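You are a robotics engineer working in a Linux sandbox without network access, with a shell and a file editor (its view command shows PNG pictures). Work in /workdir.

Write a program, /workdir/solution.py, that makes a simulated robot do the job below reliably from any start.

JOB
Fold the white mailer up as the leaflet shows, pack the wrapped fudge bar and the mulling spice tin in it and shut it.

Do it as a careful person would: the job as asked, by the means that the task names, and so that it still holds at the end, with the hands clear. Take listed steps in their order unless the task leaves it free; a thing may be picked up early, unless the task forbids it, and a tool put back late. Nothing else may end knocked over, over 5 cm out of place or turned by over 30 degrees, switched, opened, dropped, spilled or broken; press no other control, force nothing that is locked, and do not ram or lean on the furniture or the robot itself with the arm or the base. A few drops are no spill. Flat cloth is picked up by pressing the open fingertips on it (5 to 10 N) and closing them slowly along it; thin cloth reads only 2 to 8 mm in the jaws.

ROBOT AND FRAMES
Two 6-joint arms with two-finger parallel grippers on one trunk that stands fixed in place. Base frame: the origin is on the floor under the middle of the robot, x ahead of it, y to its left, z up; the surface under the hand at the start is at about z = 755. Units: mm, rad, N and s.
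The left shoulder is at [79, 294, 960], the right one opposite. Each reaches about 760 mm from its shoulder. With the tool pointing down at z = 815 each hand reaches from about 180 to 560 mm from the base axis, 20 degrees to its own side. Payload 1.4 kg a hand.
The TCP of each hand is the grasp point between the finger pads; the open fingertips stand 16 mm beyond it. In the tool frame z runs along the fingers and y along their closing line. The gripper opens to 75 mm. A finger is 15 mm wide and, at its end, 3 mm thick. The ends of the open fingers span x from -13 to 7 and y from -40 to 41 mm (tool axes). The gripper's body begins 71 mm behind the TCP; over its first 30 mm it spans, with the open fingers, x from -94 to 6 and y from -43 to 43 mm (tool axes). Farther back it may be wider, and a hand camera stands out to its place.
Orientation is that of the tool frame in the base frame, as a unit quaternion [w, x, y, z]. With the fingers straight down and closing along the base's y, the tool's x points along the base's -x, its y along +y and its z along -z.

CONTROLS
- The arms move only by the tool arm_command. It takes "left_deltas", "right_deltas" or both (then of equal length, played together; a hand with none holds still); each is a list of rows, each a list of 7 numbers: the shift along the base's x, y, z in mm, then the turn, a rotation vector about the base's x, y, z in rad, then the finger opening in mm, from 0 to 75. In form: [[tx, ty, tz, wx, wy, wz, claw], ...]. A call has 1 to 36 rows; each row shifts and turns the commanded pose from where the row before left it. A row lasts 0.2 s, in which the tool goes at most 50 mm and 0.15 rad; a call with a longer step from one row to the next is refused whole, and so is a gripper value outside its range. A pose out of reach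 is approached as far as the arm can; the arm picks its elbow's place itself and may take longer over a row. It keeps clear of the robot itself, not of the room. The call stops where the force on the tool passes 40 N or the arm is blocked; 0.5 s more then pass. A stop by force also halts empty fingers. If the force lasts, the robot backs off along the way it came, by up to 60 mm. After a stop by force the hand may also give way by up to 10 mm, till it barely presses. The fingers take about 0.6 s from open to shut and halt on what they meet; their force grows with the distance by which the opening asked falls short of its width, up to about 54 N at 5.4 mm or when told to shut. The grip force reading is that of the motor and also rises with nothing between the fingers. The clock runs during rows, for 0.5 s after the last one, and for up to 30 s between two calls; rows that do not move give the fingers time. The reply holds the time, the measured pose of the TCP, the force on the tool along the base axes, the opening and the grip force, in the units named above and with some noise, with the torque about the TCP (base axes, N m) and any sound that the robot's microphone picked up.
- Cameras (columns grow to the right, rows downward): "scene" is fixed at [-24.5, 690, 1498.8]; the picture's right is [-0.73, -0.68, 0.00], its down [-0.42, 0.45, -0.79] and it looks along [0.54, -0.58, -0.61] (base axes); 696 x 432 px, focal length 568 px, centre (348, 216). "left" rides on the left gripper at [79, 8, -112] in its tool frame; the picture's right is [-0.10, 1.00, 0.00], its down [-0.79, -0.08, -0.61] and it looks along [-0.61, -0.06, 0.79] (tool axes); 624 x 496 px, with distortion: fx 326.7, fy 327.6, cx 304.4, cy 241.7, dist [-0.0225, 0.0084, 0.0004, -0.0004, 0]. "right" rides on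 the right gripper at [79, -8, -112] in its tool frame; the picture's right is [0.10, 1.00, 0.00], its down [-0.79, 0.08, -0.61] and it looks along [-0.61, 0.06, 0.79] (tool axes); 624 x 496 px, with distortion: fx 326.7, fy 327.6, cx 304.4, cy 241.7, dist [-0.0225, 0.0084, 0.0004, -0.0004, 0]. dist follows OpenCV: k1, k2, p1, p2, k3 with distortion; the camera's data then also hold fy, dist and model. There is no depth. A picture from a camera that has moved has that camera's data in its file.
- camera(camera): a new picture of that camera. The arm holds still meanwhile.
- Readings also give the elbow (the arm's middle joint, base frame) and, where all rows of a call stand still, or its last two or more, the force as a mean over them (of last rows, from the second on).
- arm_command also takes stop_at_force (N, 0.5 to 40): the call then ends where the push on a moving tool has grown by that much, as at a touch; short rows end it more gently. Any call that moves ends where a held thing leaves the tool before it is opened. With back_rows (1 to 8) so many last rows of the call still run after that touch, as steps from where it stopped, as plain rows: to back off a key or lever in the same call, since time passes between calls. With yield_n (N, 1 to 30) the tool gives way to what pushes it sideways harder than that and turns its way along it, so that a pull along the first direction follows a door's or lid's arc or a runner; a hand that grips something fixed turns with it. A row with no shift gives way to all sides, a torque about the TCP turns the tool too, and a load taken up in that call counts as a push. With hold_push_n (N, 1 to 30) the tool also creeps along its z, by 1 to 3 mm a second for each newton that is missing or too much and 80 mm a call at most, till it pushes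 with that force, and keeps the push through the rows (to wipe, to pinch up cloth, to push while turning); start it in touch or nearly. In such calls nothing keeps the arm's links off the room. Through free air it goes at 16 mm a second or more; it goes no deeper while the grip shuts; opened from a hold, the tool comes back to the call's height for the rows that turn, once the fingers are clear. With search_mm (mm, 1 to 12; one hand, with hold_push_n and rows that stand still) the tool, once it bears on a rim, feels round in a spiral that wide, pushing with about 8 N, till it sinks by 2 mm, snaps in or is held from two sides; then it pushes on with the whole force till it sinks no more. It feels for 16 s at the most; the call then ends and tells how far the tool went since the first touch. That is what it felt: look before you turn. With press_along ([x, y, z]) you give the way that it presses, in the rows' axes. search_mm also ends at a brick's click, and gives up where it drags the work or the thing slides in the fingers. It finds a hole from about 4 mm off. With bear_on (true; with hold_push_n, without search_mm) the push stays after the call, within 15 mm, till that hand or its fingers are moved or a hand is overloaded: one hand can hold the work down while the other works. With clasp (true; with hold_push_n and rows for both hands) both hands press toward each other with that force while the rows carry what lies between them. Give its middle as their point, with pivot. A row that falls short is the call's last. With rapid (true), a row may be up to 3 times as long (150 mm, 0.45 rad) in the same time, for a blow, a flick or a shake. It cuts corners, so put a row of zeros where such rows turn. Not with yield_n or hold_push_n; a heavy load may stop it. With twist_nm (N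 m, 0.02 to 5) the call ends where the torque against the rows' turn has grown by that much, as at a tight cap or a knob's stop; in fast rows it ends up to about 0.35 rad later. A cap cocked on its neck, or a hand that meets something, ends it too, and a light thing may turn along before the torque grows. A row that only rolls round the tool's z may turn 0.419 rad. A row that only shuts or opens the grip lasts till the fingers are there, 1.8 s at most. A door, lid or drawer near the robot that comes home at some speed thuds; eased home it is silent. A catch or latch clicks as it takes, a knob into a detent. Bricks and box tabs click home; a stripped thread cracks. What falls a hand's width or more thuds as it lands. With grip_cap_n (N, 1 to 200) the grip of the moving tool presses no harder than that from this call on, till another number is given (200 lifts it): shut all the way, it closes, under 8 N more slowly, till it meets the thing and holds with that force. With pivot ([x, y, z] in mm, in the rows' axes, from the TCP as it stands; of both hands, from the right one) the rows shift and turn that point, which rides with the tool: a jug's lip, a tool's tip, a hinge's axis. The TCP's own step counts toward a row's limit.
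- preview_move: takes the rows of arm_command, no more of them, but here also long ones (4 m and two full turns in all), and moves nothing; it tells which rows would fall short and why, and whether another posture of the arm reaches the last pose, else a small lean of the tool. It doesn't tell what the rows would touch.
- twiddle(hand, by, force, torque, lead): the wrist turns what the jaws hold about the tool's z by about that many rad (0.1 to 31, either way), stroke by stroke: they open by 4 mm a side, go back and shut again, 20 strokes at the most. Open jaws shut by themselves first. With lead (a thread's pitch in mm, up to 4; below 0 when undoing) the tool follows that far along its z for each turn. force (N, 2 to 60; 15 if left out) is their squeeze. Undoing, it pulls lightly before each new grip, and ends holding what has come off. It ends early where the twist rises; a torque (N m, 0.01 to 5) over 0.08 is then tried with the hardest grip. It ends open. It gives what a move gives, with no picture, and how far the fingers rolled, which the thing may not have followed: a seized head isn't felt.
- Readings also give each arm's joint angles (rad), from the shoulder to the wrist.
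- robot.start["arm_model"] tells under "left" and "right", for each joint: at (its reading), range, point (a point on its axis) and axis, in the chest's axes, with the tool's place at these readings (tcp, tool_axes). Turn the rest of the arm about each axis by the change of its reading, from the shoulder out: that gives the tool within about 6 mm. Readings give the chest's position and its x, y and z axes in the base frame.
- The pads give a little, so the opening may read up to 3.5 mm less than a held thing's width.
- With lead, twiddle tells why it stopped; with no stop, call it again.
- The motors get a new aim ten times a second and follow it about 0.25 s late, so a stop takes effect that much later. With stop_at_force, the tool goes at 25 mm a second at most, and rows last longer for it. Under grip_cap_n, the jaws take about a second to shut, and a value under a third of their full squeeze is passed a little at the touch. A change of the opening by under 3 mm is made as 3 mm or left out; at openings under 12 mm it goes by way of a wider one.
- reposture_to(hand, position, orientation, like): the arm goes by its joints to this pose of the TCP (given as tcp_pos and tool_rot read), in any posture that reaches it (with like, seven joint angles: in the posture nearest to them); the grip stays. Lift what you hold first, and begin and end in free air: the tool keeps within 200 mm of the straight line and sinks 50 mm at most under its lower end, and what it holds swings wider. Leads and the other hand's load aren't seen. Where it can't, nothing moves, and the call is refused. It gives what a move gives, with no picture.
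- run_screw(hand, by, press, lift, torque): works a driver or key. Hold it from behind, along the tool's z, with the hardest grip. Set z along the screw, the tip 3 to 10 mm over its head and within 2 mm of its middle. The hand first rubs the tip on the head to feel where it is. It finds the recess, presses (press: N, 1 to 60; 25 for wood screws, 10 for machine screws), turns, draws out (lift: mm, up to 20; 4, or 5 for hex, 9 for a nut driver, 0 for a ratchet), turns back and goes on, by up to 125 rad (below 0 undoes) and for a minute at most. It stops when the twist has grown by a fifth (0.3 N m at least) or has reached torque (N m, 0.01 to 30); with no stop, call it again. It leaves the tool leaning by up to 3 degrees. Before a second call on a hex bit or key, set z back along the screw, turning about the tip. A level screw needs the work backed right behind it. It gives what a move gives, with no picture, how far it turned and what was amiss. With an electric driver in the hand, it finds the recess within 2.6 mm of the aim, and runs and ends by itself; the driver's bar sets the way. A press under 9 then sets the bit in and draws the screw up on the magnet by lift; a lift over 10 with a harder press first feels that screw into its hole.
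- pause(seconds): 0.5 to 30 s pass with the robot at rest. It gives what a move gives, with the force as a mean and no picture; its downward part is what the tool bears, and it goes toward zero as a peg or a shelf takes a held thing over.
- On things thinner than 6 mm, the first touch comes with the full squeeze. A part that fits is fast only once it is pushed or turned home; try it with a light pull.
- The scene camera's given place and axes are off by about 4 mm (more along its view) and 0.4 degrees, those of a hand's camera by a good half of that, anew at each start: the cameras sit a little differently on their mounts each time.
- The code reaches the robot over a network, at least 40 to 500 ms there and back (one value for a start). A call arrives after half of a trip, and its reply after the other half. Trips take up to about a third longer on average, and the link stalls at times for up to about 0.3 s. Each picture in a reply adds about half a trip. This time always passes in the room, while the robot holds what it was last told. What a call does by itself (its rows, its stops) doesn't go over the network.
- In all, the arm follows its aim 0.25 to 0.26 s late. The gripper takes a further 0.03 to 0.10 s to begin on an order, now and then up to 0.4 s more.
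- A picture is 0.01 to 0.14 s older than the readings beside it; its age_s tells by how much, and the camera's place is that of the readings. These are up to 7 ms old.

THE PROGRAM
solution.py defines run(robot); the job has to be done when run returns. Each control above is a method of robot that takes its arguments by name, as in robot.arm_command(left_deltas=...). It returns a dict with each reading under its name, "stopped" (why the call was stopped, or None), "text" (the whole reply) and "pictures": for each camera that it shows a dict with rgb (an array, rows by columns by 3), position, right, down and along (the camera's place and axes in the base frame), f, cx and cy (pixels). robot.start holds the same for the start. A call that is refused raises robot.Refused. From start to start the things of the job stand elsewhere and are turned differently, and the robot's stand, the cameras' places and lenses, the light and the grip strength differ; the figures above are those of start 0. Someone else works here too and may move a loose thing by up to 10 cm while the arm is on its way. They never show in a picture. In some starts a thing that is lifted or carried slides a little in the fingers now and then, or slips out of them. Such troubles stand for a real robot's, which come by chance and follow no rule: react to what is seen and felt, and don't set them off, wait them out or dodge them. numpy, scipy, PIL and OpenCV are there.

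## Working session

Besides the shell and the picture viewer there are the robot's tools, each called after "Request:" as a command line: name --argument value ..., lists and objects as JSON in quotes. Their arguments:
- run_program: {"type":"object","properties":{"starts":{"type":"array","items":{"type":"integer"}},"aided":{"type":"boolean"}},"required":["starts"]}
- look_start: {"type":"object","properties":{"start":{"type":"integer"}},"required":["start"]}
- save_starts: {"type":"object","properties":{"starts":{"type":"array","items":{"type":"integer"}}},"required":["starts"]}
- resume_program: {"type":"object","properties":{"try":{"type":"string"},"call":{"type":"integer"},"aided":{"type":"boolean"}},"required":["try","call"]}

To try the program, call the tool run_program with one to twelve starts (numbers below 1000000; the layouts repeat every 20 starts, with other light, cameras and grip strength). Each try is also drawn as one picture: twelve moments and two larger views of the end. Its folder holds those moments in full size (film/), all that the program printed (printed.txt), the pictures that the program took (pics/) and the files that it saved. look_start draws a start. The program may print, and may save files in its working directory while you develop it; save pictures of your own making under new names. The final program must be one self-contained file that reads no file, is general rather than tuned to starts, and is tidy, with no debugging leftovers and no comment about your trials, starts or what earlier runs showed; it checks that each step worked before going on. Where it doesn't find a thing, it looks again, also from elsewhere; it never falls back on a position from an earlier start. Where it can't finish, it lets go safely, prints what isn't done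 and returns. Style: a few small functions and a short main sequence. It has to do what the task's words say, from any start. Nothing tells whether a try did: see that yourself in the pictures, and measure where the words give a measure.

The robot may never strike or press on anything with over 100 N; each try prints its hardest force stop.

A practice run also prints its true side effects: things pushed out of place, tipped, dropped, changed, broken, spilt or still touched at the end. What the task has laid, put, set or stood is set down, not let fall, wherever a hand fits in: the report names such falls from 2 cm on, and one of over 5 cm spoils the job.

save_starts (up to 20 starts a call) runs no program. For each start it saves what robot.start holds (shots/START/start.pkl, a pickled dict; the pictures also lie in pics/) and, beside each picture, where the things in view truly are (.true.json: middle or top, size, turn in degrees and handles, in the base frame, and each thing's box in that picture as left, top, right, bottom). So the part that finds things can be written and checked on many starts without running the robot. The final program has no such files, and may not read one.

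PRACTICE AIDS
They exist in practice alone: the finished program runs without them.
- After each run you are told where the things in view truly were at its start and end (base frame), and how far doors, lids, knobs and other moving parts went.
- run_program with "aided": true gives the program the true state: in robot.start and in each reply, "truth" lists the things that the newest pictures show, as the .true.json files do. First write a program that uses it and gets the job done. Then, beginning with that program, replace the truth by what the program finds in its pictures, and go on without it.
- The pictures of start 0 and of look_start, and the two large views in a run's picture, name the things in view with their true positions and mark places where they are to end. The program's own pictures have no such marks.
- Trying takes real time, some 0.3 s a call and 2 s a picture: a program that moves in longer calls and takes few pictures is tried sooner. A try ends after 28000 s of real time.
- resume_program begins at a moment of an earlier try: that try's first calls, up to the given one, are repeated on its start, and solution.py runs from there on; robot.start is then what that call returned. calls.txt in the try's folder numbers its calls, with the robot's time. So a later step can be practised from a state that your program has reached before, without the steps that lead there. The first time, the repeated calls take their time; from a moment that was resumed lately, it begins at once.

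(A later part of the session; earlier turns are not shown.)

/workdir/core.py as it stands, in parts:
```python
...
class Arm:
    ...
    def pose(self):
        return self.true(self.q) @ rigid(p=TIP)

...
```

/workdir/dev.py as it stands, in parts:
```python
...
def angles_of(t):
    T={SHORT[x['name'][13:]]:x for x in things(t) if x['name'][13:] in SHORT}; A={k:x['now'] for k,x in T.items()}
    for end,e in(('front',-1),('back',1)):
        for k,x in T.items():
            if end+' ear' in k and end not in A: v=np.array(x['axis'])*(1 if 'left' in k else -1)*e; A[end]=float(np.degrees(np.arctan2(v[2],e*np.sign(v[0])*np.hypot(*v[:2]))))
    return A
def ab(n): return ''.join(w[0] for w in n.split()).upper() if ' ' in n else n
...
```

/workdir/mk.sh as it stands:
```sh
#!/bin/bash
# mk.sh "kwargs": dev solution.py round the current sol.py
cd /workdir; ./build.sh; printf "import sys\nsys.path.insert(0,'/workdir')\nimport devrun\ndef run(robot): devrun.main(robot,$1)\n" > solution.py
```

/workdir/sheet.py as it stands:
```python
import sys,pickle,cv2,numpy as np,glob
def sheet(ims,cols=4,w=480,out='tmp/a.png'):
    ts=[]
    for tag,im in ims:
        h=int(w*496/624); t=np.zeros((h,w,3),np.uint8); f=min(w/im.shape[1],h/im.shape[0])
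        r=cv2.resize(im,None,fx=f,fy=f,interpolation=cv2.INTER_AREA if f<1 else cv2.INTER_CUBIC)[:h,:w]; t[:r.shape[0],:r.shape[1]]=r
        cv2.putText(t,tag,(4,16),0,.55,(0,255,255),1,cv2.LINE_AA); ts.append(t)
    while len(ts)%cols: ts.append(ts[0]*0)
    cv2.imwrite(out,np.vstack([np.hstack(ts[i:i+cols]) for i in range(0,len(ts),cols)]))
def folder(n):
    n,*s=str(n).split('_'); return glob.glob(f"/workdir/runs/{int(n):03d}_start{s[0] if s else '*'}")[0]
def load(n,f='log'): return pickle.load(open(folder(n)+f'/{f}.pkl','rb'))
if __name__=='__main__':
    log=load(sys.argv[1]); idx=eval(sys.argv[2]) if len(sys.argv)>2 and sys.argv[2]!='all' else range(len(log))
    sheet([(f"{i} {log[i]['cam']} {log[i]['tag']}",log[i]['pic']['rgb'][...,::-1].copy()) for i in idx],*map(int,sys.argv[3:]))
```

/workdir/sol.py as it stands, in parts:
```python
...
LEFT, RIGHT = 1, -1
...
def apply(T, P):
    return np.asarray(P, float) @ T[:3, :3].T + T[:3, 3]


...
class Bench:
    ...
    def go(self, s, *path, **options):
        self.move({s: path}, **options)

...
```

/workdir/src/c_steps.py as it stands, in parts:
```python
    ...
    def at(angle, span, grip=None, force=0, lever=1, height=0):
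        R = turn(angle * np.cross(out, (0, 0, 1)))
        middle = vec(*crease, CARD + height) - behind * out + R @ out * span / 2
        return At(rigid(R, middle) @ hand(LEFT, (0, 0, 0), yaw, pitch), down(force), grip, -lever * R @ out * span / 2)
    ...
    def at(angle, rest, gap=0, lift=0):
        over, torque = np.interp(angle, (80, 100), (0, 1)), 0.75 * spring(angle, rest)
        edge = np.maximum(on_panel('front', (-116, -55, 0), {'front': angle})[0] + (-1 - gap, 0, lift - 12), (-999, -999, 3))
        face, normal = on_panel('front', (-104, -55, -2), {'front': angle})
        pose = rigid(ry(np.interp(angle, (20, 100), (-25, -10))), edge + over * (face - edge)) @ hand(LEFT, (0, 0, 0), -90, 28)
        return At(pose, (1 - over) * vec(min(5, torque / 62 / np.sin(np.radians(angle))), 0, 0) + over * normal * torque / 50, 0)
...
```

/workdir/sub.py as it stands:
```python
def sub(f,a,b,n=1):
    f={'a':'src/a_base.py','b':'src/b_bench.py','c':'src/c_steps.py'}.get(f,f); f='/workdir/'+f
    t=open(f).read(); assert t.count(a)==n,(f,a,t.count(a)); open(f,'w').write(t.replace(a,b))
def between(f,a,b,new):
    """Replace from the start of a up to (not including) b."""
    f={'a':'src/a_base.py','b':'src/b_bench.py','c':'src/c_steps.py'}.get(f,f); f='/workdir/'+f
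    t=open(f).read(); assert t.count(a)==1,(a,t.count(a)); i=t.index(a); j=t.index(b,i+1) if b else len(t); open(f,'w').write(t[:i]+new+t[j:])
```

```bash
cd /workdir; cat > tmp/peel.py <<'E'
import sys; sys.path.insert(0,'/workdir')
import sheet,numpy as np,sol
from dev import *
np.set_printoptions(precision=1,suppress=True,linewidth=200)
for run,lo,hi in eval(sys.argv[1]):
    print(run)
    for c in sheet.load(run,'calls'):
        if lo<=c['n']<=hi:
            r=c['reply']; T=c['tips'][1]; w=r['left_width']
            f=[sol.apply(T,(0,s*w/2,0)) for s in(1,-1)]
            print(c['n'],c['at'],f"w{w:.1f}/{c['kw'].get('left_deltas',[[0]])[-1][-1]:.0f} F{r['left_finger_force']:.1f}",*f,'tr',(c['aim'][1]-T)[:3,3],np.array(r['left_wrist_force']),'truth' in r and {ab(k):v for k,v in angles_of(r['truth']).items() if k in('left wing',)})
E
python3 tmp/peel.py "[('62_0',57,66),('62_5',56,66),('62_4',85,94)]"
```

```text
62_0
57 peel:853 w74.8/75 F0.0 [176.4 140.4   5.2] [176.4  65.8  10.7] tr [-0.4 -0.5  0.5] [-2.2  1.8  0.3] {'LW': 0.0}
58 peel:854 w74.8/75 F0.1 [177.  140.7   1.5] [176.9  66.1   6.5] tr [-0.9 -0.9 -3.6] [ 0.3 -1.5  6. ] {'LW': 0.0}
59 peel:855 w64.7/65 F0.0 [170.9 140.9  -3.9] [171.1  76.3  -2. ] tr [  5.  -10.5   3.7] [-0.8 -0.1 23.8] {'LW': 0.1}
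60 peel:856 w57.7/56 F6.4 [171.7 135.4  -2.9] [171.9  77.7  -1.1] tr [ 4.2 -9.   2.8] [-0.9 -0.1 22.9] {'LW': 0.2}
61 peel:858 w55.7/56 F0.1 [174.  126.   20.7] [173.9  73.8   1.3] tr [ 2.  -5.2  2.8] [ 0.3  2.3 20.7] {'LW': 1.5}
62 peel:858 w55.2/56 F0.0 [175.1 115.   36. ] [174.8  71.8   1.7] tr [ 1.  -4.1  2.9] [-1.6  3.1 21.3] {'LW': 1.5}
63 peel:859 w55.2/0 F0.1 [175.  114.9  36. ] [174.7  71.7   1.7] tr [ 1.1 -4.   2.9] [-1.1  3.1 22. ] {'LW': 1.5}
64 peel:860 w75.0/75 F0.1 [174.2 136.8  33.8] [173.7  66.4   8. ] tr [ 2.1 -1.   2.3] [ 0.9  0.7 -0.9] {'LW': 1.6}
65 peel:861 w75.0/75 F0.0 [176.  137.9  75.8] [176.1  67.2  50.8] tr [-0.1  2.1 -0.1] [ 1.  -1.3 -1.6] {'LW': 1.6}
66 peel:862 w75.0/75 F0.2 [174.2 138.3  41.5] [173.7  63.4  46.5] tr [2.  1.7 1.4] [ 0.7 -1.4 -0.3] {'LW': 1.6}
62_5
56 peel:853 w74.5/75 F0.0 [173.8 140.7   4.1] [174.   66.3   9.3] tr [ 2.1 -0.9  1.7] [-0.8  1.3 -0.1] {'LW': 0.0}
57 peel:853 w74.5/75 F0.1 [173.5 140.    4.7] [173.   65.6   9.4] tr [ 2.7 -0.2  1.4] [0.9 0.1 0.2] {'LW': 0.0}
58 peel:854 w74.3/75 F0.0 [176.5 138.9  -0.3] [175.9  64.7   4.2] tr [-0.2  0.8 -1.6] [-2.6  0.1  5.4] {'LW': 0.0}
59 peel:855 w64.3/65 F0.1 [171.2 138.   -5.1] [170.8  73.7  -3. ] tr [ 5.  -7.8  4.8] [ 0.6  0.7 21.8] {'LW': 0.1}
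60 peel:856 w59.5/56 F11.7 [172.  133.3  -4.1] [171.9  73.9  -2.2] tr [ 4.  -6.   3.9] [-0.1  1.2 21.3] {'LW': 0.3}
61 peel:858 w56.8/56 F6.4 [173.1 124.5  19.5] [172.9  71.4  -0.8] tr [ 3.  -3.2  4.4] [-1.1  0.6 20.1] {'LW': 27.9}
62 peel:858 w54.9/56 F0.0 [174.5 111.5  33.2] [174.4  68.5  -1. ] tr [ 1.5 -0.7  5.6] [-2.4  3.1 21.7] {'LW': 48.4}
63 peel:859 w54.9/0 F0.0 [174.5 111.4  33.2] [174.4  68.4  -1. ] tr [ 1.5 -0.6  5.6] [-1.4  2.6 20. ] {'LW': 48.4}
64 peel:860 w75.0/75 F0.2 [176.1 137.5  34.2] [175.6  66.7   9.4] tr [ 0.1 -1.5  1.3] [-0.6 -0.3 -0.1] {'LW': 24.1}
65 peel:861 w75.0/75 F0.1 [177.3 140.2  76. ] [177.2  69.3  51.5] tr [-1.3 -0.1 -0.6] [-0.2 -0.7 -0.7] {'LW': 24.1}
66 peel:862 w75.0/75 F0.1 [177.1 141.1  44.9] [177.1  66.3  50.3] tr [-1.1 -1.2 -2.2] [ 1.  -0.5 -0.4] {'LW': 24.1}
62_4
85 peel:853 w75.0/75 F0.0 [175.6 139.5   6.3] [175.7  64.7  11.6] tr [ 0.3  0.5 -0.6] [-0.3  0.   1. ] {'LW': 0.0}
86 peel:854 w74.9/75 F0.0 [174.4 139.5   2.2] [174.2  64.8   7.5] tr [ 1.7  0.4 -4.4] [-0.4 -0.5  7.9] {'LW': 0.0}
87 peel:855 w64.8/65 F0.1 [169.4 138.8  -1.1] [169.2  74.    0.6] tr [ 6.7 -8.3  1. ] [-0.7  0.1 24.3] {'LW': 0.0}
88 peel:856 w57.5/56 F8.6 [169.4 134.6  -1.2] [169.4  77.1   0.5] tr [ 6.6 -8.3  1.1] [-0.7  0.9 24.1] {'LW': 0.2}
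89 peel:858 w56.3/56 F1.6 [172.  126.3  22.5] [171.6  73.5   3. ] tr [ 4.2 -5.2  1. ] [-2.4  3.  23.2] {'LW': 25.9}
90 peel:858 w54.7/56 F0.1 [172.7 114.8  37.7] [172.1  72.    3.7] tr [ 3.6 -4.1  1. ] [-0.9  0.7 23.3] {'LW': 13.4}
91 peel:859 w54.7/0 F0.1 [172.8 114.7  37.7] [172.1  71.9   3.7] tr [ 3.6 -4.   1. ] [-1.8  2.1 23.2] {'LW': 13.3}
92 peel:860 w74.8/75 F0.1 [175.  140.8  33.8] [174.6  70.6   8.1] tr [ 1.2 -5.1  2.2] [ 2.7 -1.5 -0.9] {'LW': 13.3}
93 peel:861 w74.8/75 F0.1 [173.4 142.   71.6] [173.2  71.4  46.7] tr [ 2.7 -2.1  4. ] [ 0.2 -0.2 -2.1] {'LW': 13.3}
94 peel:862 w74.8/75 F0.1 [175.1 140.3  41.4] [175.2  65.6  46.5] tr [ 0.8 -0.4  1.5] [ 4.  -1.6 -0.6] {'LW': 13.3}
```

```bash
cd /workdir; grep -n -A26 "^def peel" exp_common.py | cut -c1-200 | head -50; python3 tmp/peel.py "[('62_0',131,139),('62_1',93,101),('62_5',99,108)]" | sed 's/{.*//'
```

```text
42:def peel(b,s,hinge,out,radius,R,top=50,push=7,name=None,w=40):
43-    h=NAME[s]; hinge,out=vec(*hinge,1),vec(*out,0); off=rigid(p=(0,w/2*np.sign(-R[:3,1]@out),0))
44-    def L(a,gap=0,dz=0): t=np.radians(a); return rigid(R[:3,:3],hinge+out*(radius*np.cos(t)+gap)+(0,0,radius*np.sin(t)+dz))@off
45-    def P(a): return (L(a),-out*push*np.interp(a,[0,20,50],[1,1,.3]))
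46-    for k in range(4):
47-        go(b,{s:[L(0,9,25),L(0,7,8)]},{s:w}); b.settle(h)
48-        go(b,{s:[L(0,5),(L(0,4),(0,0,-2)),(L(0),-out*push+(0,0,-3))]},step=4); log=[]
49-        def lead(): d=(b.tip(h)-b.aim(h))[:3,3]; log.append(f"{d} {brief(b.robot.truth).split('t0')[-1]}"); return -d@out
50-        lead()
51-        for lo,hi in((2,20),(20,35),(35,top)):
52-            go(b,{s:[P(a) for a in np.linspace(lo,hi,4)]},step=3)
53-            if lead()>16: break
54-        else:
55-            go(b,{s:[L(top-5),L(top-20,12)]},step=10); lead(); print('peel ok',*log,sep=' | '); return True
56-        go(b,{s:[L(hi,0,15)]}); print('peel slip',*log,sep=' | ')
57-def drag(b,goal,spots={1:(0,120),-1:(0,-120)},force=5):
58-    """goal: new mailer pose in the base frame"""
59-    Ts={s:hand((*p,3),-s*30,0) for s,p in spots.items()}
60-    go(b,{s:[rigid(p=(0,0,50))@T,rigid(p=(0,0,7))@T] for s,T in Ts.items()},{s:0 for s in Ts})
61-    D=inv(b.mailer)@goal; F=vec(0,0,-force); G=F+.45*force*unit(D[:3,3])
62-    go(b,{s:[T,(T,F),(T,G),(D@T,G),(D@T,F/2)] for s,T in Ts.items()},step=12); tp(b,'dragged',*Ts)
63-    go(b,{s:[D@T,rigid(p=(0,0,70))@D@T] for s,T in Ts.items()})
64-def pinch_peel(b,s,hinge,out,radius,yaw,pitch=0,top=38,press=16,split=False):
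65-    h=NAME[s]; out=vec(*out,0); axis=np.cross(out,(0,0,1)); R0=hand((0,0,0),yaw,pitch)[:3,:3]
66-    W=min(75,radius+16); A=vec(*hinge,3)+out*(radius+4.5-W); w=radius+6
67-    def P(phi,w,dz=0,F=0,lever=1):
68-        R=turn(axis*np.radians(phi)); return rigid(R@R0,A+R@out*w/2+(0,0,dz)),(0,0,-F),-R@out*w/2*lever
62_0
131 peel:853 w74.8/75 F0.0 [-45.3  46.9  12.6] [-119.9   46.8    6.9] tr [-2.8  3.2 -1.4] [-0.7  0.8  0.8] 
132 peel:853 w74.8/75 F0.1 [-46.2  48.   12.8] [-120.8   47.9    7.1] tr [-1.9  2.1 -1.6] [ 3.  -2.5 -0.9] 
133 peel:854 w74.8/75 F0.0 [-48.8  49.6   6.2] [-123.4   49.5    0.9] tr [ 0.7  0.4 -3.1] [-0.1  0.1  6.3] 
134 peel:855 w66.4/67 F0.0 [-58.5  49.3   1. ] [-124.9   49.2   -0.8] tr [9.8 0.8 0.5] [ 2.4 -0.5 19.8] 
135 peel:856 w59.4/58 F2.1 [-61.   49.    1.1] [-120.4   49.    -0.4] tr [9.3 1.  0.3] [-0.8 -0.1 18.7] 
136 peel:858 w58.5/58 F0.0 [-57.9  50.9   1.5] [-112.3   50.8   22.8] tr [ 6.6 -0.8  2. ] [-3.3  1.3 17.8] 
137 peel:858 w58.0/58 F0.0 [-55.7  51.8   1.5] [-100.9   52.    37.8] tr [ 5.4 -1.9  2.8] [-4.2  2.2 16.7] 
138 peel:859 w58.0/0 F0.1 [-55.5  51.8   1.4] [-100.7   51.9   37.6] tr [ 5.2 -1.8  2.9] [-4.1  1.6 17.1] 
139 peel:860 w75.0/75 F0.1 [-48.7  50.2   9.7] [-119.6   49.9   34.2] tr [ 0.7 -0.1  1.2] [-0.7  0.4 -0.8] 
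62_1
93 peel:853 w75.0/75 F0.1 [-48.7  52.    9.5] [-123.6   52.1    4.9] tr [ 0.8 -2.   1.2] [-2.1  1.2 -0.4] 
94 peel:853 w75.0/75 F0.1 [-47.7  50.1  10.4] [-122.5   49.6    5. ] tr [-0.3  0.2  0.6] [ 0.9 -1.  -0.8] 
95 peel:854 w74.9/75 F0.0 [-47.6  49.4   6.5] [-122.3   49.1    1.4] tr [-0.5  0.8 -3.6] [ 0.2 -1.6  8.5] 
96 peel:855 w66.6/67 F0.1 [-56.3  50.2   2.1] [-122.9   49.8    0.2] tr [ 7.7  0.  -0.5] [ 0.5 -0.3 20. ] 
97 peel:856 w59.5/58 F10.2 [-60.2  49.7   2. ] [-119.7   49.5    0.3] tr [ 8.5  0.4 -0.5] [-0.5 -0.1 19.9] 
98 peel:858 w58.8/58 F6.7 [-57.6  51.5   2.6] [-112.5   51.4   23.6] tr [ 6.5 -1.4  1. ] [-2.2  1.4 17.9] 
99 peel:858 w58.0/58 F2.3 [-56.   52.7   2.1] [-101.2   52.8   38.6] tr [ 5.7 -2.7  2.1] [-4.5  2.3 16.6] 
100 peel:859 w58.0/0 F2.3 [-56.   52.7   2.2] [-101.    52.7   38.7] tr [ 5.6 -2.7  2. ] [-3.2  2.  17.7] 
101 peel:860 w75.0/75 F0.1 [-49.   52.8   9.4] [-119.8   52.3   34.3] tr [ 1.  -2.5  1.4] [0.2 0.9 0.1] 
62_5
99 peel:853 w75.0/75 F0.1 [-48.9  50.4  10.4] [-123.7   50.5    5.7] tr [ 0.9 -0.4  0.3] [ 2.1 -1.5 -1.8] 
100 peel:854 w75.0/75 F0.0 [-51.2  50.3   4.4] [-126.1   50.8    0.2] tr [ 3.2 -0.5 -1.9] [-1.1  1.7  8.4] 
101 peel:855 w66.6/67 F0.0 [-58.2  53.7  -0.3] [-124.8   53.8   -1.7] tr [ 9.6 -3.7  1.6] [-0.3 -2.8 19.7] 
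102 peel:856 w58.7/58 F6.0 [-59.7  52.6  -0.1] [-118.4   53.    -1.7] tr [ 7.6 -2.8  1.5] [-2.6  0.4 19.3] 
103 peel:858 w58.5/58 F4.8 [-57.   52.9   0.9] [-111.7   53.4   21.7] tr [ 5.8 -3.1  2.8] [-4.4  0.8 16.1] 
104 peel:858 w57.5/58 F0.0 [-60.9  54.    7. ] [-106.7   53.6   41.9] tr [10.9 -3.8 -2. ] [ 0.1 -0.1 -0.2] 
105 peel:858 w57.3/0 F0.0 [-60.   53.    6.4] [-105.8   52.9   40.9] tr [-0.9  0.8  0.8] [ 0.6 -0.4  0.7] 
106 peel:858 w56.4/58 F0.0 [-55.5  53.3   1.7] [-101.4   55.    34.4] tr [ 5.5 -4.2  4.4] [ 3.9 -4.4 14.1] 
107 peel:859 w56.4/0 F0.0 [-55.5  53.5   1.5] [-101.5   55.2   34.1] tr [ 5.6 -4.4  4.6] [ 0.4 -1.7 14.4] 
108 peel:860 w75.0/75 F0.1 [-51.8  52.4   5.3] [-122.7   52.8   29.7] tr [ 3.8 -2.6  5.7] [-0.3  0.2  1.3] 
```

```bash
cd /workdir; python3 - <<'E'
from sub import *
between('c',"        b.go(LEFT, at(-4, wide), at(-4, wide, force=4, lever=0), step=4)","        for angles in ((4, 12, 20)","""        b.go(LEFT, at(-4, wide), at(-4, wide, force=4, lever=0), at(-4, wide, force=force, lever=0.4), step=4)
        b.go(LEFT, *[at(-4, width, length - 6, force, 0.4)] * 7, grip_cap_n=12)
""")
E
./mk.sh "tries=2,cheating=True"; python3 fake.py r 0 | tail -3
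```

```text
start 0 calls 291 rows 1910
  limits
```

Request:
run_program --starts '[0,1,3,4,5,8]' --aided true

```text
start 0: the program ran to its end; ended at 1038 s after 498 calls; force stops 0; side effects: none; picture: runs/063_start0/film.png
truly, at the start (base frame, mm): white mailer middle [425.0, 80.0, 756.0], turned -90.0 degrees; wrapped fudge bar middle [578.0, 450.0, 764.0], turned -136.0 degrees; white mailer inside top [429.0, 80.0, 758.0], turned -90.0 degrees; mulling spice tin middle [589.0, -282.0, 764.0], turned -66.0 degrees; white mailer left front ear middle [342.0, 189.0, 756.0], turned to -0.0 degrees (shut 90.0, open 0.0); white mailer left outer wall middle [425.0, 199.0, 756.0], turned to -0.0 degrees (shut 90.0, open 0.0); white mailer left wall top middle [425.0, 233.0, 756.0], turned to 0.0 degrees (shut 90.0, open 0.0); white mailer left inner wall middle [425.0, 266.0, 756.0], turned to 0.0 degrees (shut 90.0, open 0.0); white mailer front wall middle [341.0, 80.0, 756.0], turned to 0.0 degrees (shut 90.0, open 0.0); white mailer left back ear middle [508.0, 189.0, 756.0], turned to 0.0 degrees (shut 90.0, open 0.0); white mailer back wall middle [510.0, 80.0, 756.0], turned to -0.0 degrees (shut 90.0, open 0.0); white mailer right front ear middle [342.0, -29.0, 756.0], turned to -0.0 degrees (shut 90.0, open 0.0); white mailer left lid wing middle [593.0, 179.0, 756.0], turned to 0.0 degrees (shut 90.0, open 0.0); white mailer right outer wall middle [425.0, -39.0, 756.0], turned to -0.0 degrees (shut 90.0, open 0.0); white mailer lid middle [592.0, 80.0, 756.0], turned to -0.0 degrees (shut 90.0, open 0.0); white mailer right back ear middle [508.0, -29.0, 756.0], turned to 0.0 degrees (shut 90.0, open 0.0)
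truly, at the end (base frame, mm): white mailer middle [386.0, -7.0, 756.0], turned -90.0 degrees; white mailer left wall top middle [385.0, 78.0, 818.0], turned to 82.2 degrees (shut 90.0, open 0.0); white mailer right wall top middle [386.0, -92.0, 818.0], turned to 83.1 degrees (shut 90.0, open 0.0); white mailer left lid wing middle [386.0, 70.0, 793.0], turned to 90.0 degrees (shut 90.0, open 0.0); white mailer right lid wing middle [387.0, -84.0, 793.0], turned to 91.1 degrees (shut 90.0, open 0.0); white mailer left outer wall middle [385.0, 81.0, 787.0], turned to 89.6 degrees (shut 90.0, open 0.0); white mailer right outer wall middle [386.0, -96.0, 787.0], turned to 89.6 degrees (shut 90.0, open 0.0); white mailer left inner wall middle [385.0, 74.0, 788.0], turned to 97.1 degrees (shut 90.0, open 0.0); white mailer right inner wall middle [386.0, -89.0, 788.0], turned to 96.2 degrees (shut 90.0, open 0.0); white mailer lid middle [386.0, -7.0, 815.0], turned to 91.3 degrees (shut 90.0, open 0.0); white mailer tuck flap middle [334.0, -8.0, 786.0], turned to 88.2 degrees (shut 90.0, open 0.0); white mailer front wall middle [331.0, -8.0, 787.0], turned to 89.3 degrees (shut 90.0, open 0.0); white mailer back wall middle [439.0, -7.0, 787.0], turned to 91.1 degrees (shut 90.0, open 0.0)
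truly, parts that move: white mailer left front ear turns from 90 (shut) to 0 (open) degrees: -0 at the start, -23.1 to 149.5 on the way, 89.5 at the end; white mailer left outer wall turns from 90 (shut) to 0 (open) degrees: -0 at the start, -0 to 90.4 on the way, 89.6 at the end; white mailer left wall top turns from 90 (shut) to 0 (open) degrees: 0 at the start, -0.3 to 93.4 on the way, 82.2 at the end; white mailer left inner wall turns from 90 (shut) to 0 (open) degrees: 0 at the start, -0.1 to 105.7 on the way, 97.1 at the end; white mailer front wall turns from 90 (shut) to 0 (open) degrees: 0 at the start, 0 to 146.6 on the way, 89.3 at the end; white mailer left back ear turns from 90 (shut) to 0 (open) degrees: 0 at the start, -29.5 to 148.5 on the way, 89.5 at the end; white mailer back wall turns from 90 (shut) to 0 (open) degrees: -0 at the start, -0.3 to 148.7 on the way, 91.1 at the end; white mailer right front ear turns from 90 (shut) to 0 (open) degrees: -0 at the start, -23.1 to 153.9 on the way, 89.5 at the end
all done

start 1: the program ran to its end; ended at 749 s after 390 calls; force stops 0; side effects: none; picture: runs/063_start1/film.png
truly, at the start (base frame, mm): white mailer middle [325.0, 80.0, 756.0], turned -90.0 degrees; wrapped fudge bar middle [493.0, 380.0, 764.0], turned 13.0 degrees; white mailer inside top [329.0, 80.0, 758.0], turned -90.0 degrees; mulling spice tin middle [490.0, -304.0, 764.0], turned -168.0 degrees; white mailer left inner wall middle [325.0, 266.0, 756.0], turned to 0.0 degrees (shut 90.0, open 0.0); white mailer left wall top middle [325.0, 233.0, 756.0], turned to 0.0 degrees (shut 90.0, open 0.0); white mailer right inner wall middle [325.0, -106.0, 756.0], turned to 0.0 degrees (shut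 90.0, open 0.0); white mailer left front ear middle [242.0, 189.0, 756.0], turned to -0.0 degrees (shut 90.0, open 0.0); white mailer left outer wall middle [325.0, 199.0, 756.0], turned to -0.0 degrees (shut 90.0, open 0.0); white mailer right wall top middle [325.0, -73.0, 756.0], turned to 0.0 degrees (shut 90.0, open 0.0); white mailer left back ear middle [408.0, 189.0, 756.0], turned to 0.0 degrees (shut 90.0, open 0.0); white mailer right outer wall middle [325.0, -39.0, 756.0], turned to -0.0 degrees (shut 90.0, open 0.0)
truly, at the end (base frame, mm): white mailer middle [417.0, -81.0, 756.0], turned -93.0 degrees; wrapped fudge bar middle [418.0, -46.0, 767.0], turned -2.0 degrees; white mailer inside top [421.0, -81.0, 758.0], turned -93.0 degrees; mulling spice tin middle [415.0, -110.0, 767.0], turned 175.0 degrees; white mailer right lid wing middle [467.0, -183.0, 870.0], turned to 0.8 degrees (shut 90.0, open 0.0); white mailer tuck flap middle [447.0, -83.0, 930.0], turned to 74.3 degrees (shut 90.0, open 0.0); white mailer right wall top middle [413.0, -166.0, 818.0], turned to 81.6 degrees (shut 90.0, open 0.0); white mailer left lid wing middle [454.0, -6.0, 871.0], turned to 90.0 degrees (shut 90.0, open 0.0); white mailer lid middle [472.0, -84.0, 870.0], turned to -0.5 degrees (shut 90.0, open 0.0); white mailer left wall top middle [422.0, 4.0, 818.0], turned to 83.6 degrees (shut 90.0, open 0.0); white mailer right inner wall middle [413.0, -162.0, 789.0], turned to 97.7 degrees (shut 90.0, open 0.0); white mailer right outer wall middle [413.0, -170.0, 787.0], turned to 89.6 degrees (shut 90.0, open 0.0); white mailer right front ear middle [382.0, -165.0, 786.0], turned to 89.5 degrees (shut 90.0, open 0.0); white mailer left outer wall middle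 [422.0, 7.0, 787.0], turned to 89.6 degrees (shut 90.0, open 0.0); white mailer left front ear middle [392.0, 5.0, 786.0], turned to 89.5 degrees (shut 90.0, open 0.0); white mailer left inner wall middle [422.0, 0.0, 788.0], turned to 95.7 degrees (shut 90.0, open 0.0)
truly, parts that move: white mailer left inner wall turns from 90 (shut) to 0 (open) degrees: 0 at the start, 0 to 110.6 on the way, 95.7 at the end; white mailer left wall top turns from 90 (shut) to 0 (open) degrees: 0 at the start, -0.1 to 95.9 on the way, 83.6 at the end; white mailer right inner wall turns from 90 (shut) to 0 (open) degrees: 0 at the start, 0 to 111.8 on the way, 97.7 at the end; white mailer left front ear turns from 90 (shut) to 0 (open) degrees: -0 at the start, -27.6 to 142.6 on the way, 89.5 at the end; white mailer left outer wall turns from 90 (shut) to 0 (open) degrees: -0 at the start, -0 to 90.4 on the way, 89.6 at the end; white mailer right wall top turns from 90 (shut) to 0 (open) degrees: 0 at the start, -1 to 98.1 on the way, 81.6 at the end; white mailer left back ear turns from 90 (shut) to 0 (open) degrees: 0 at the start, -31.8 to 150.4 on the way, 89.5 at the end; white mailer right outer wall turns from 90 (shut) to 0 (open) degrees: -0 at the start, -1.3 to 90 on the way, 89.6 at the end
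FAILED 14 fold the right wing

start 3: the program ran to its end; ended at 746 s after 413 calls; force stops 0; side effects: none; picture: runs/063_start3/film.png
truly, at the start (base frame, mm): white mailer middle [325.0, -70.0, 756.0], turned -90.0 degrees; wrapped fudge bar middle [454.0, 312.0, 764.0], turned -7.0 degrees; white mailer inside top [329.0, -70.0, 758.0], turned -90.0 degrees; mulling spice tin middle [457.0, -337.0, 764.0], turned -98.0 degrees; white mailer right wall top middle [325.0, -223.0, 756.0], turned to 0.0 degrees (shut 90.0, open 0.0); white mailer right inner wall middle [325.0, -256.0, 756.0], turned to 0.0 degrees (shut 90.0, open 0.0); white mailer right outer wall middle [325.0, -189.0, 756.0], turned to -0.0 degrees (shut 90.0, open 0.0); white mailer right front ear middle [242.0, -179.0, 756.0], turned to -0.0 degrees (shut 90.0, open 0.0); white mailer right back ear middle [408.0, -179.0, 756.0], turned to 0.0 degrees (shut 90.0, open 0.0); white mailer front wall middle [241.0, -70.0, 756.0], turned to 0.0 degrees (shut 90.0, open 0.0); white mailer back wall middle [410.0, -70.0, 756.0], turned to -0.0 degrees (shut 90.0, open 0.0); white mailer right lid wing middle [493.0, -169.0, 756.0], turned to 0.0 degrees (shut 90.0, open 0.0); white mailer lid middle [492.0, -70.0, 756.0], turned to -0.0 degrees (shut 90.0, open 0.0); white mailer left inner wall middle [325.0, 116.0, 756.0], turned to 0.0 degrees (shut 90.0, open 0.0); white mailer left outer wall middle [325.0, 49.0, 756.0], turned to -0.0 degrees (shut 90.0, open 0.0); white mailer left front ear middle [242.0, 39.0, 756.0], turned to -0.0 degrees (shut 90.0, open 0.0)
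truly, at the end (base frame, mm): white mailer middle [386.0, -13.0, 756.0], turned -93.0 degrees; wrapped fudge bar middle [388.0, 19.0, 767.0], turned -2.0 degrees; white mailer inside top [390.0, -13.0, 758.0], turned -93.0 degrees; mulling spice tin middle [384.0, -43.0, 767.0], turned -2.0 degrees; white mailer left lid wing middle [418.0, 62.0, 870.0], turned to 91.5 degrees (shut 90.0, open 0.0); white mailer right lid wing middle [426.0, -113.0, 870.0], turned to 18.0 degrees (shut 90.0, open 0.0); white mailer left wall top middle [389.0, 72.0, 818.0], turned to 82.7 degrees (shut 90.0, open 0.0); white mailer tuck flap middle [412.0, -14.0, 935.0], turned to 59.6 degrees (shut 90.0, open 0.0); white mailer right wall top middle [382.0, -98.0, 818.0], turned to 81.1 degrees (shut 90.0, open 0.0); white mailer left outer wall middle [389.0, 76.0, 787.0], turned to 89.6 degrees (shut 90.0, open 0.0); white mailer left inner wall middle [389.0, 69.0, 788.0], turned to 96.6 degrees (shut 90.0, open 0.0); white mailer left front ear middle [359.0, 74.0, 786.0], turned to 89.5 degrees (shut 90.0, open 0.0); white mailer lid middle [437.0, -15.0, 870.0], turned to 0.9 degrees (shut 90.0, open 0.0); white mailer left back ear middle [419.0, 71.0, 785.0], turned to 89.5 degrees (shut 90.0, open 0.0); white mailer right outer wall middle [382.0, -101.0, 787.0], turned to 89.6 degrees (shut 90.0, open 0.0); white mailer right inner wall middle [382.0, -94.0, 789.0], turned to 98.2 degrees (shut 90.0, open 0.0)
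truly, parts that move: white mailer right wall top turns from 90 (shut) to 0 (open) degrees: 0 at the start, -1.1 to 92.8 on the way, 81.1 at the end; white mailer right inner wall turns from 90 (shut) to 0 (open) degrees: 0 at the start, 0 to 107.5 on the way, 98.2 at the end; white mailer right outer wall turns from 90 (shut) to 0 (open) degrees: -0 at the start, -2.5 to 89.9 on the way, 89.6 at the end; white mailer right front ear turns from 90 (shut) to 0 (open) degrees: -0 at the start, -27.8 to 157.3 on the way, 89.5 at the end; white mailer right back ear turns from 90 (shut) to 0 (open) degrees: 0 at the start, -20 to 151.7 on the way, 89.5 at the end; white mailer front wall turns from 90 (shut) to 0 (open) degrees: 0 at the start, 0 to 148.5 on the way, 89.3 at the end; white mailer back wall turns from 90 (shut) to 0 (open) degrees: -0 at the start, -0.1 to 145.1 on the way, 90.8 at the end; white mailer right lid wing turns from 90 (shut) to 0 (open) degrees: 0 at the start, 0 to 26.7 on the way, 18 at the end
FAILED 14 fold the right wing

start 4: the program ran to its end; ended at 120 s after 69 calls; force stops 0; side effects: none; picture: runs/063_start4/film.png
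truly, at the start (base frame, mm): white mailer middle [375.0, -20.0, 756.0], turned -90.0 degrees; wrapped fudge bar middle [534.0, 345.0, 764.0], turned 122.0 degrees; white mailer inside top [379.0, -20.0, 758.0], turned -90.0 degrees; mulling spice tin middle [528.0, -298.0, 764.0], turned -95.0 degrees; white mailer right front ear middle [292.0, -129.0, 756.0], turned to -0.0 degrees (shut 90.0, open 0.0); white mailer left front ear middle [292.0, 89.0, 756.0], turned to -0.0 degrees (shut 90.0, open 0.0); white mailer right outer wall middle [375.0, -139.0, 756.0], turned to -0.0 degrees (shut 90.0, open 0.0); white mailer left wall top middle [375.0, 133.0, 756.0], turned to 0.0 degrees (shut 90.0, open 0.0); white mailer left inner wall middle [375.0, 166.0, 756.0], turned to 0.0 degrees (shut 90.0, open 0.0); white mailer front wall middle [291.0, -20.0, 756.0], turned to 0.0 degrees (shut 90.0, open 0.0); white mailer right wall top middle [375.0, -173.0, 756.0], turned to 0.0 degrees (shut 90.0, open 0.0); white mailer left outer wall middle [375.0, 99.0, 756.0], turned to -0.0 degrees (shut 90.0, open 0.0); white mailer right inner wall middle [375.0, -206.0, 756.0], turned to 0.0 degrees (shut 90.0, open 0.0); white mailer right back ear middle [458.0, -129.0, 756.0], turned to 0.0 degrees (shut 90.0, open 0.0); white mailer left back ear middle [458.0, 89.0, 756.0], turned to 0.0 degrees (shut 90.0, open 0.0); white mailer back wall middle [460.0, -20.0, 756.0], turned to -0.0 degrees (shut 90.0, open 0.0)
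truly, at the end (base frame, mm): white mailer middle [375.0, -20.0, 756.0], turned -90.0 degrees; wrapped fudge bar middle [534.0, 345.0, 764.0], turned 122.0 degrees; white mailer inside top [379.0, -20.0, 758.0], turned -90.0 degrees; mulling spice tin middle [528.0, -298.0, 764.0], turned -95.0 degrees; white mailer right inner wall middle [375.0, -206.0, 756.0], turned to 0.0 degrees (shut 90.0, open 0.0); white mailer left inner wall middle [375.0, 166.0, 756.0], turned to 0.0 degrees (shut 90.0, open 0.0); white mailer left wall top middle [375.0, 133.0, 756.0], turned to 0.0 degrees (shut 90.0, open 0.0); white mailer right wall top middle [375.0, -173.0, 756.0], turned to 0.0 degrees (shut 90.0, open 0.0); white mailer left outer wall middle [375.0, 99.0, 756.0], turned to -0.0 degrees (shut 90.0, open 0.0); white mailer right outer wall middle [375.0, -139.0, 756.0], turned to -0.0 degrees (shut 90.0, open 0.0); white mailer left front ear middle [292.0, 89.0, 756.0], turned to -0.0 degrees (shut 90.0, open 0.0); white mailer right front ear middle [292.0, -129.0, 756.0], turned to -0.0 degrees (shut 90.0, open 0.0); white mailer left back ear middle [458.0, 89.0, 756.0], turned to 0.0 degrees (shut 90.0, open 0.0); white mailer right back ear middle [458.0, -129.0, 756.0], turned to 0.0 degrees (shut 90.0, open 0.0); white mailer left lid wing middle [543.0, 79.0, 756.0], turned to 0.0 degrees (shut 90.0, open 0.0); white mailer right lid wing middle [543.0, -119.0, 756.0], turned to 0.0 degrees (shut 90.0, open 0.0)
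truly, parts that move: white mailer right front ear turns from 90 (shut) to 0 (open) degrees: -0 at the start, -0 to -0 on the way, -0 at the end; white mailer left front ear turns from 90 (shut) to 0 (open) degrees: -0 at the start, -0 to -0 on the way, -0 at the end; white mailer right outer wall turns from 90 (shut) to 0 (open) degrees: -0 at the start, -0 to -0 on the way, -0 at the end; white mailer left wall top turns from 90 (shut) to 0 (open) degrees: 0 at the start, 0 to 0 on the way, 0 at the end; white mailer left inner wall turns from 90 (shut) to 0 (open) degrees: 0 at the start, 0 to 0 on the way, 0 at the end; white mailer front wall turns from 90 (shut) to 0 (open) degrees: 0 at the start, 0 to 0 on the way, 0 at the end; white mailer right wall top turns from 90 (shut) to 0 (open) degrees: 0 at the start, 0 to 0 on the way, 0 at the end; white mailer left outer wall turns from 90 (shut) to 0 (open) degrees: -0 at the start, -0 to -0 on the way, -0 at the end
FAILED 0 find the mailer

start 5: the program ran to its end; ended at 689 s after 316 calls; force stops 0; side effects: none; picture: runs/063_start5/film.png
truly, at the start (base frame, mm): white mailer middle [375.0, 130.0, 756.0], turned -90.0 degrees; wrapped fudge bar middle [511.0, 474.0, 764.0], turned -93.0 degrees; white mailer inside top [379.0, 130.0, 758.0], turned -90.0 degrees; mulling spice tin middle [544.0, -192.0, 764.0], turned -44.0 degrees; white mailer left front ear middle [292.0, 239.0, 756.0], turned to -0.0 degrees (shut 90.0, open 0.0); white mailer left outer wall middle [375.0, 249.0, 756.0], turned to -0.0 degrees (shut 90.0, open 0.0); white mailer left wall top middle [375.0, 283.0, 756.0], turned to 0.0 degrees (shut 90.0, open 0.0); white mailer left inner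 wall middle [375.0, 316.0, 756.0], turned to 0.0 degrees (shut 90.0, open 0.0); white mailer front wall middle [291.0, 130.0, 756.0], turned to 0.0 degrees (shut 90.0, open 0.0); white mailer left back ear middle [458.0, 239.0, 756.0], turned to 0.0 degrees (shut 90.0, open 0.0); white mailer back wall middle [460.0, 130.0, 756.0], turned to -0.0 degrees (shut 90.0, open 0.0); white mailer right front ear middle [292.0, 21.0, 756.0], turned to -0.0 degrees (shut 90.0, open 0.0); white mailer left lid wing middle [543.0, 229.0, 756.0], turned to 0.0 degrees (shut 90.0, open 0.0); white mailer right outer wall middle [375.0, 11.0, 756.0], turned to -0.0 degrees (shut 90.0, open 0.0); white mailer lid middle [542.0, 130.0, 756.0], turned to -0.0 degrees (shut 90.0, open 0.0); white mailer right back ear middle [458.0, 21.0, 756.0], turned to 0.0 degrees (shut 90.0, open 0.0)
truly, at the end (base frame, mm): white mailer middle [389.0, 3.0, 756.0], turned -91.0 degrees; wrapped fudge bar middle [511.0, 474.0, 764.0], turned -93.0 degrees; white mailer inside top [393.0, 2.0, 758.0], turned -91.0 degrees; mulling spice tin middle [544.0, -192.0, 764.0], turned -44.0 degrees; white mailer left lid wing middle [471.0, 100.0, 867.0], turned to -2.2 degrees (shut 90.0, open 0.0); white mailer right lid wing middle [465.0, -99.0, 868.0], turned to 0.0 degrees (shut 90.0, open 0.0); white mailer left inner wall middle [392.0, 150.0, 795.0], turned to 57.2 degrees (shut 90.0, open 0.0); white mailer left front ear middle [343.0, 111.0, 786.0], turned to 18.2 degrees (shut 90.0, open 0.0); white mailer left wall top middle [393.0, 154.0, 764.0], turned to 41.0 degrees (shut 90.0, open 0.0); white mailer right inner wall middle [385.0, -183.0, 759.0], turned to 0.7 degrees (shut 90.0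, open 0.0); white mailer left back ear middle [429.0, 92.0, 790.0], turned to 77.7 degrees (shut 90.0, open 0.0); white mailer right wall top middle [386.0, -150.0, 757.0], turned to 1.2 degrees (shut 90.0, open 0.0); white mailer right front ear middle [355.0, -81.0, 787.0], turned to 90.7 degrees (shut 90.0, open 0.0); white mailer right back ear middle [424.0, -84.0, 790.0], turned to 88.9 degrees (shut 90.0, open 0.0); white mailer left outer wall middle [392.0, 121.0, 759.0], turned to 4.2 degrees (shut 90.0, open 0.0); white mailer tuck flap middle [485.0, 0.0, 945.0], turned to 0.1 degrees (shut 90.0, open 0.0)
truly, parts that move: white mailer left front ear turns from 90 (shut) to 0 (open) degrees: -0 at the start, -27.1 to 141.5 on the way, 18.2 at the end; white mailer left outer wall turns from 90 (shut) to 0 (open) degrees: -0 at the start, -0 to 90.3 on the way, 4.2 at the end; white mailer left wall top turns from 90 (shut) to 0 (open) degrees: 0 at the start, -0.1 to 97 on the way, 41 at the end; white mailer left inner wall turns from 90 (shut) to 0 (open) degrees: 0 at the start, 0 to 111.8 on the way, 57.2 at the end; white mailer front wall turns from 90 (shut) to 0 (open) degrees: 0 at the start, 0 to 147.9 on the way, 85.6 at the end; white mailer left back ear turns from 90 (shut) to 0 (open) degrees: 0 at the start, -33.9 to 148.4 on the way, 77.7 at the end; white mailer back wall turns from 90 (shut) to 0 (open) degrees: -0 at the start, -0.1 to 149.8 on the way, 77.8 at the end; white mailer right front ear turns from 90 (shut) to 0 (open) degrees: -0 at the start, -27.1 to 153.2 on the way, 90.7 at the end
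FAILED 8 lock the left side wall

start 8: the program ran to its end; ended at 820 s after 455 calls; force stops 0; side effects: none; picture: runs/063_start8/film.png
truly, at the start (base frame, mm): white mailer middle [275.0, 30.0, 756.0], turned -90.0 degrees; wrapped fudge bar middle [434.0, 368.0, 764.0], turned 168.0 degrees; white mailer inside top [279.0, 30.0, 758.0], turned -90.0 degrees; mulling spice tin middle [404.0, -239.0, 764.0], turned -93.0 degrees; white mailer right outer wall middle [275.0, -89.0, 756.0], turned to -0.0 degrees (shut 90.0, open 0.0); white mailer left outer wall middle [275.0, 149.0, 756.0], turned to -0.0 degrees (shut 90.0, open 0.0); white mailer left wall top middle [275.0, 183.0, 756.0], turned to 0.0 degrees (shut 90.0, open 0.0); white mailer right wall top middle [275.0, -123.0, 756.0], turned to 0.0 degrees (shut 90.0, open 0.0); white mailer left inner wall middle [275.0, 216.0, 756.0], turned to 0.0 degrees (shut 90.0, open 0.0); white mailer left back ear middle [358.0, 139.0, 756.0], turned to 0.0 degrees (shut 90.0, open 0.0); white mailer right front ear middle [192.0, -79.0, 756.0], turned to -0.0 degrees (shut 90.0, open 0.0); white mailer right back ear middle [358.0, -79.0, 756.0], turned to 0.0 degrees (shut 90.0, open 0.0); white mailer right inner wall middle [275.0, -156.0, 756.0], turned to 0.0 degrees (shut 90.0, open 0.0); white mailer left front ear middle [192.0, 139.0, 756.0], turned to -0.0 degrees (shut 90.0, open 0.0); white mailer front wall middle [191.0, 30.0, 756.0], turned to 0.0 degrees (shut 90.0, open 0.0); white mailer back wall middle [360.0, 30.0, 756.0], turned to -0.0 degrees (shut 90.0, open 0.0)
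truly, at the end (base frame, mm): white mailer middle [388.0, 0.0, 756.0], turned -91.0 degrees; wrapped fudge bar middle [388.0, 31.0, 767.0], turned -180.0 degrees; white mailer inside top [392.0, 0.0, 758.0], turned -91.0 degrees; mulling spice tin middle [388.0, -30.0, 767.0], turned -1.0 degrees; white mailer right lid wing middle [431.0, -99.0, 870.0], turned to 17.3 degrees (shut 90.0, open 0.0); white mailer left lid wing middle [417.0, 77.0, 870.0], turned to 89.6 degrees (shut 90.0, open 0.0); white mailer tuck flap middle [413.0, 0.0, 932.0], turned to 65.7 degrees (shut 90.0, open 0.0); white mailer left wall top middle [388.0, 85.0, 818.0], turned to 81.0 degrees (shut 90.0, open 0.0); white mailer right wall top middle [387.0, -85.0, 818.0], turned to 79.8 degrees (shut 90.0, open 0.0); white mailer left outer wall middle [388.0, 88.0, 787.0], turned to 89.6 degrees (shut 90.0, open 0.0); white mailer lid middle [439.0, -1.0, 870.0], turned to 0.8 degrees (shut 90.0, open 0.0); white mailer left inner wall middle [388.0, 81.0, 789.0], turned to 98.3 degrees (shut 90.0, open 0.0); white mailer left front ear middle [358.0, 85.0, 785.0], turned to 89.5 degrees (shut 90.0, open 0.0); white mailer right outer wall middle [387.0, -89.0, 787.0], turned to 89.6 degrees (shut 90.0, open 0.0); white mailer right inner wall middle [387.0, -82.0, 789.0], turned to 99.4 degrees (shut 90.0, open 0.0); white mailer left back ear middle [418.0, 85.0, 785.0], turned to 89.5 degrees (shut 90.0, open 0.0)
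truly, parts that move: white mailer right outer wall turns from 90 (shut) to 0 (open) degrees: -0 at the start, -2.4 to 90 on the way, 89.6 at the end; white mailer left outer wall turns from 90 (shut) to 0 (open) degrees: -0 at the start, -0 to 90 on the way, 89.6 at the end; white mailer left wall top turns from 90 (shut) to 0 (open) degrees: 0 at the start, -0.2 to 95.1 on the way, 81 at the end; white mailer right wall top turns from 90 (shut) to 0 (open) degrees: 0 at the start, -0.9 to 89.3 on the way, 79.8 at the end; white mailer left inner wall turns from 90 (shut) to 0 (open) degrees: 0 at the start, 0 to 111 on the way, 98.3 at the end; white mailer left back ear turns from 90 (shut) to 0 (open) degrees: 0 at the start, -29.3 to 151.8 on the way, 89.5 at the end; white mailer right front ear turns from 90 (shut) to 0 (open) degrees: -0 at the start, -23 to 147 on the way, 89.5 at the end; white mailer right back ear turns from 90 (shut) to 0 (open) degrees: 0 at the start, -29.3 to 154.2 on the way, 89.5 at the end
FAILED 14 fold the right wing
```

```bash
cd /workdir; cat > o.sh <<'E'
#!/bin/bash
# o.sh run start from_step [to_step]
sed -n "/STEP $3 /,/STEP $((${4:-99}+1)) /p" runs/$(printf %03d $1)_start$2/out.txt | grep -v '^END' | sed -E 's/; the commanded pose.*//; s/heard: //' | cut -c1-${W:-150}
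E
chmod +x o.sh; for s in 0 1 3 5 8; do echo "== $s" $(grep -E "peel.*(LW|front)=" runs/063_start$s/out.txt | grep -oE "(LW|front)=.*" | grep -v '=-\?0/'); grep -E "^STEP|Trouble" runs/063_start$s/out.txt | grep -B1 Trouble | grep -v '^--' | cut -c1-100; done; grep STEP runs/063_start0/out.txt | awk '{print $2,$(NF-2),$(NF-1),$NF}' | tr '\n' ';'; cat runs/063_start4/out.txt | cut -c1-150
```

```text
== 0 LW=20/20 front=10/10 front=10/10 front=20/20
STEP 4 fold the front wall up call 83 t172 real246
Trouble: the front stays flat
STEP 12 fold the tuck flap call 378 t814 real1532
Trouble: the tuck flap does not stay bent
== 1 LW=15/15 front=19/19
STEP 14 fold the right wing call 372 t724 real1445
Trouble: the front wall is not between the fingers
Trouble: the front wall is not between the fingers
== 3 LW=16/16 front=19/19
STEP 14 fold the right wing call 377 t692 real1419
Trouble: the front wall is not between the fingers
Trouble: the right wing does not stay in
== 5 LW=21/21 front=19/19
STEP 8 lock the left side wall call 231 t491 real799
Trouble: the left tabs have not clicked
Trouble: the left tabs have not clicked
== 8 LW=19/19 front=16/16
STEP 14 fold the right wing call 403 t740 real1414
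Trouble: the right wing does not stay in
Trouble: the right wing does not stay in
0 0 t0 real0;1 29 t55 real80;2 32 t65 real93;3 35 t74 real105;4 83 t172 real246;5 162 t323 real485;6 186 t385 real597;7 226 t481 real799;8 259 t558 real956;9 295 t648 real1212;10 325 t713 real1370;11 352 t764 real1452;12 378 t814 real1532;13 422 t891 real1677;14 446 t938 real1786;15 470 t984 real1896;STEP 0 find the mailer call 0 t0 real0
Trouble: the flat mailer is not in sight
Trouble: the flat mailer is not in sight
END FAILED 0 find the mailer 69 M375,-20,0 y0 t0 
```

```bash
cd /workdir; for s in 1 3 8; do echo == $s; ./o.sh 63 $s 13; done; echo == 5; ./o.sh 63 5 8
```

```text
== 1
STEP 13 fold the left wing call 349 t684 real1354
 #58 351 fold_wing:1248 R 276/340 M386,-8,1 d-2,-7 err0,-2,0 h1
 #59 358 fold_wing:1250 L 203/290 M386,11,0 d1,11 err2,7,1 h-2 lid=-1/-1 LW=-2/-2
 #60 372 fold_wing:1262 L 229/390 M390,9,-1 d4,-1 err6,6,0 h3 lid=-1/-1 LW=90/90
STEP 14 fold the right wing call 372 t724 real1445
 #61 374 fold_wing:1248 L 216/385 M391,10,-1 d1,1 err7,7,0 h4
Trouble: the front wall is not between the fingers
 #62 382 fold_wing:1248 L 188/315 M411,-34,-3 d21,-44 err8,6,-0 h3
 #63 384 fold_wing:1248 L 220/383 M410,-35,-4 d-1,-1 err7,5,-1 h4
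Trouble: the front wall is not between the fingers
== 3
STEP 13 fold the left wing call 353 t652 real1323
 #57 355 fold_wing:1248 R 241/349 M386,-3,-0 d-2,-5 err-7,2,1 h-2
 #58 363 fold_wing:1250 L 185/320 M385,5,-0 d-0,5 err-5,8,1 h0 lid=1/1 LW=-1/-1
 #59 377 fold_wing:1262 L 202/402 M390,7,-2 d5,2 err-1,10,-1 h5 lid=-1/-1 LW=92/92
STEP 14 fold the right wing call 377 t692 real1419
 #60 379 fold_wing:1248 L 185/399 M391,7,-1 d1,0 err-0,10,-0 h6
Trouble: the front wall is not between the fingers
 #61 387 fold_wing:1248 L 192/316 M414,-37,-3 d24,-44 err2,9,1 h5
 #62 389 fold_wing:1248 L 196/395 M411,-37,-4 d-3,0 err-1,9,0 h6
 #63 397 fold_wing:1250 R 208/266 M382,-10,-0 d-3,-10 err-8,2,1 h-3 lid=-0/-0 RW=0/0
 #64 411 fold_wing:1262 R 197/310 M380,-10,-1 d-1,-0 err-6,3,2 h-1 lid=1/1 RW=18/18
Trouble: the right wing does not stay in
== 8
STEP 13 fold the left wing call 379 t700 real1334
 #61 381 fold_wing:1248 R 263/381 M384,-11,1 d0,-9 err-13,-10,-0 h0
 #62 389 fold_wing:1250 L 208/297 M384,12,0 d-1,12 err-13,0,-1 h-3 lid=0/0 LW=-3/-3
 #63 403 fold_wing:1262 L 187/402 M388,10,-0 d4,-2 err-8,-1,-1 h-1 lid=-1/-1 LW=90/90
STEP 14 fold the right wing call 403 t740 real1414
 #64 405 fold_wing:1248 L 184/399 M387,10,0 d-1,-0 err-9,-1,-1 h-1
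 #65 413 fold_wing:1250 R 220/308 M387,-7,0 d2,-7 err-9,-9,-1 h2 lid=-1/-1 RW=-0/-0
 #66 427 fold_wing:1262 R 194/324 M384,-10,-1 d-3,-3 err-8,-8,-0 h1 lid=1/1 RW=11/11
Trouble: the right wing does not stay in
 #67 431 fold_wing:1248 L 188/356 M383,-3,-3 d-1,8 err-9,-1,-2 h1
 #68 439 fold_wing:1250 R 171/249 M383,-7,1 d-2,-7 err-8,-8,-0 h4 lid=1/1 RW=11/11
 #69 453 fold_wing:1262 R 229/336 M380,-8,-1 d-2,-1 err-8,-8,0 h3 lid=1/1 RW=17/17
Trouble: the right wing does not stay in
== 5
STEP 8 lock the left side wall call 231 t491 real799
 #41 233 lock_side:1067 R 370/445 M382,14,4 d1,-2 err-2,-1,1 h4 front=74/74 back=67/67
 #42 241 lock_side:1069 L 247/387 M386,5,0 d1,5 err0,0,0 h-1 front=88/88 back=68/68
 #43 247 lock_side:1072 L 217/364 M389,7,0 d2,1 err3,3,1 h0 front=88/88 back=88/88
Trouble: the left tabs have not clicked
 #44 279 lock_side:1067 R 275/419 M385,0,-0 d-4,-7 err-4,-3,1 h4 front=87/87 back=84/84
 #45 287 lock_side:1069 L 172/272 M387,2,-0 d2,2 err1,1,1 h0 front=88/88 back=84/84
Trouble: the left tabs have not clicked
```

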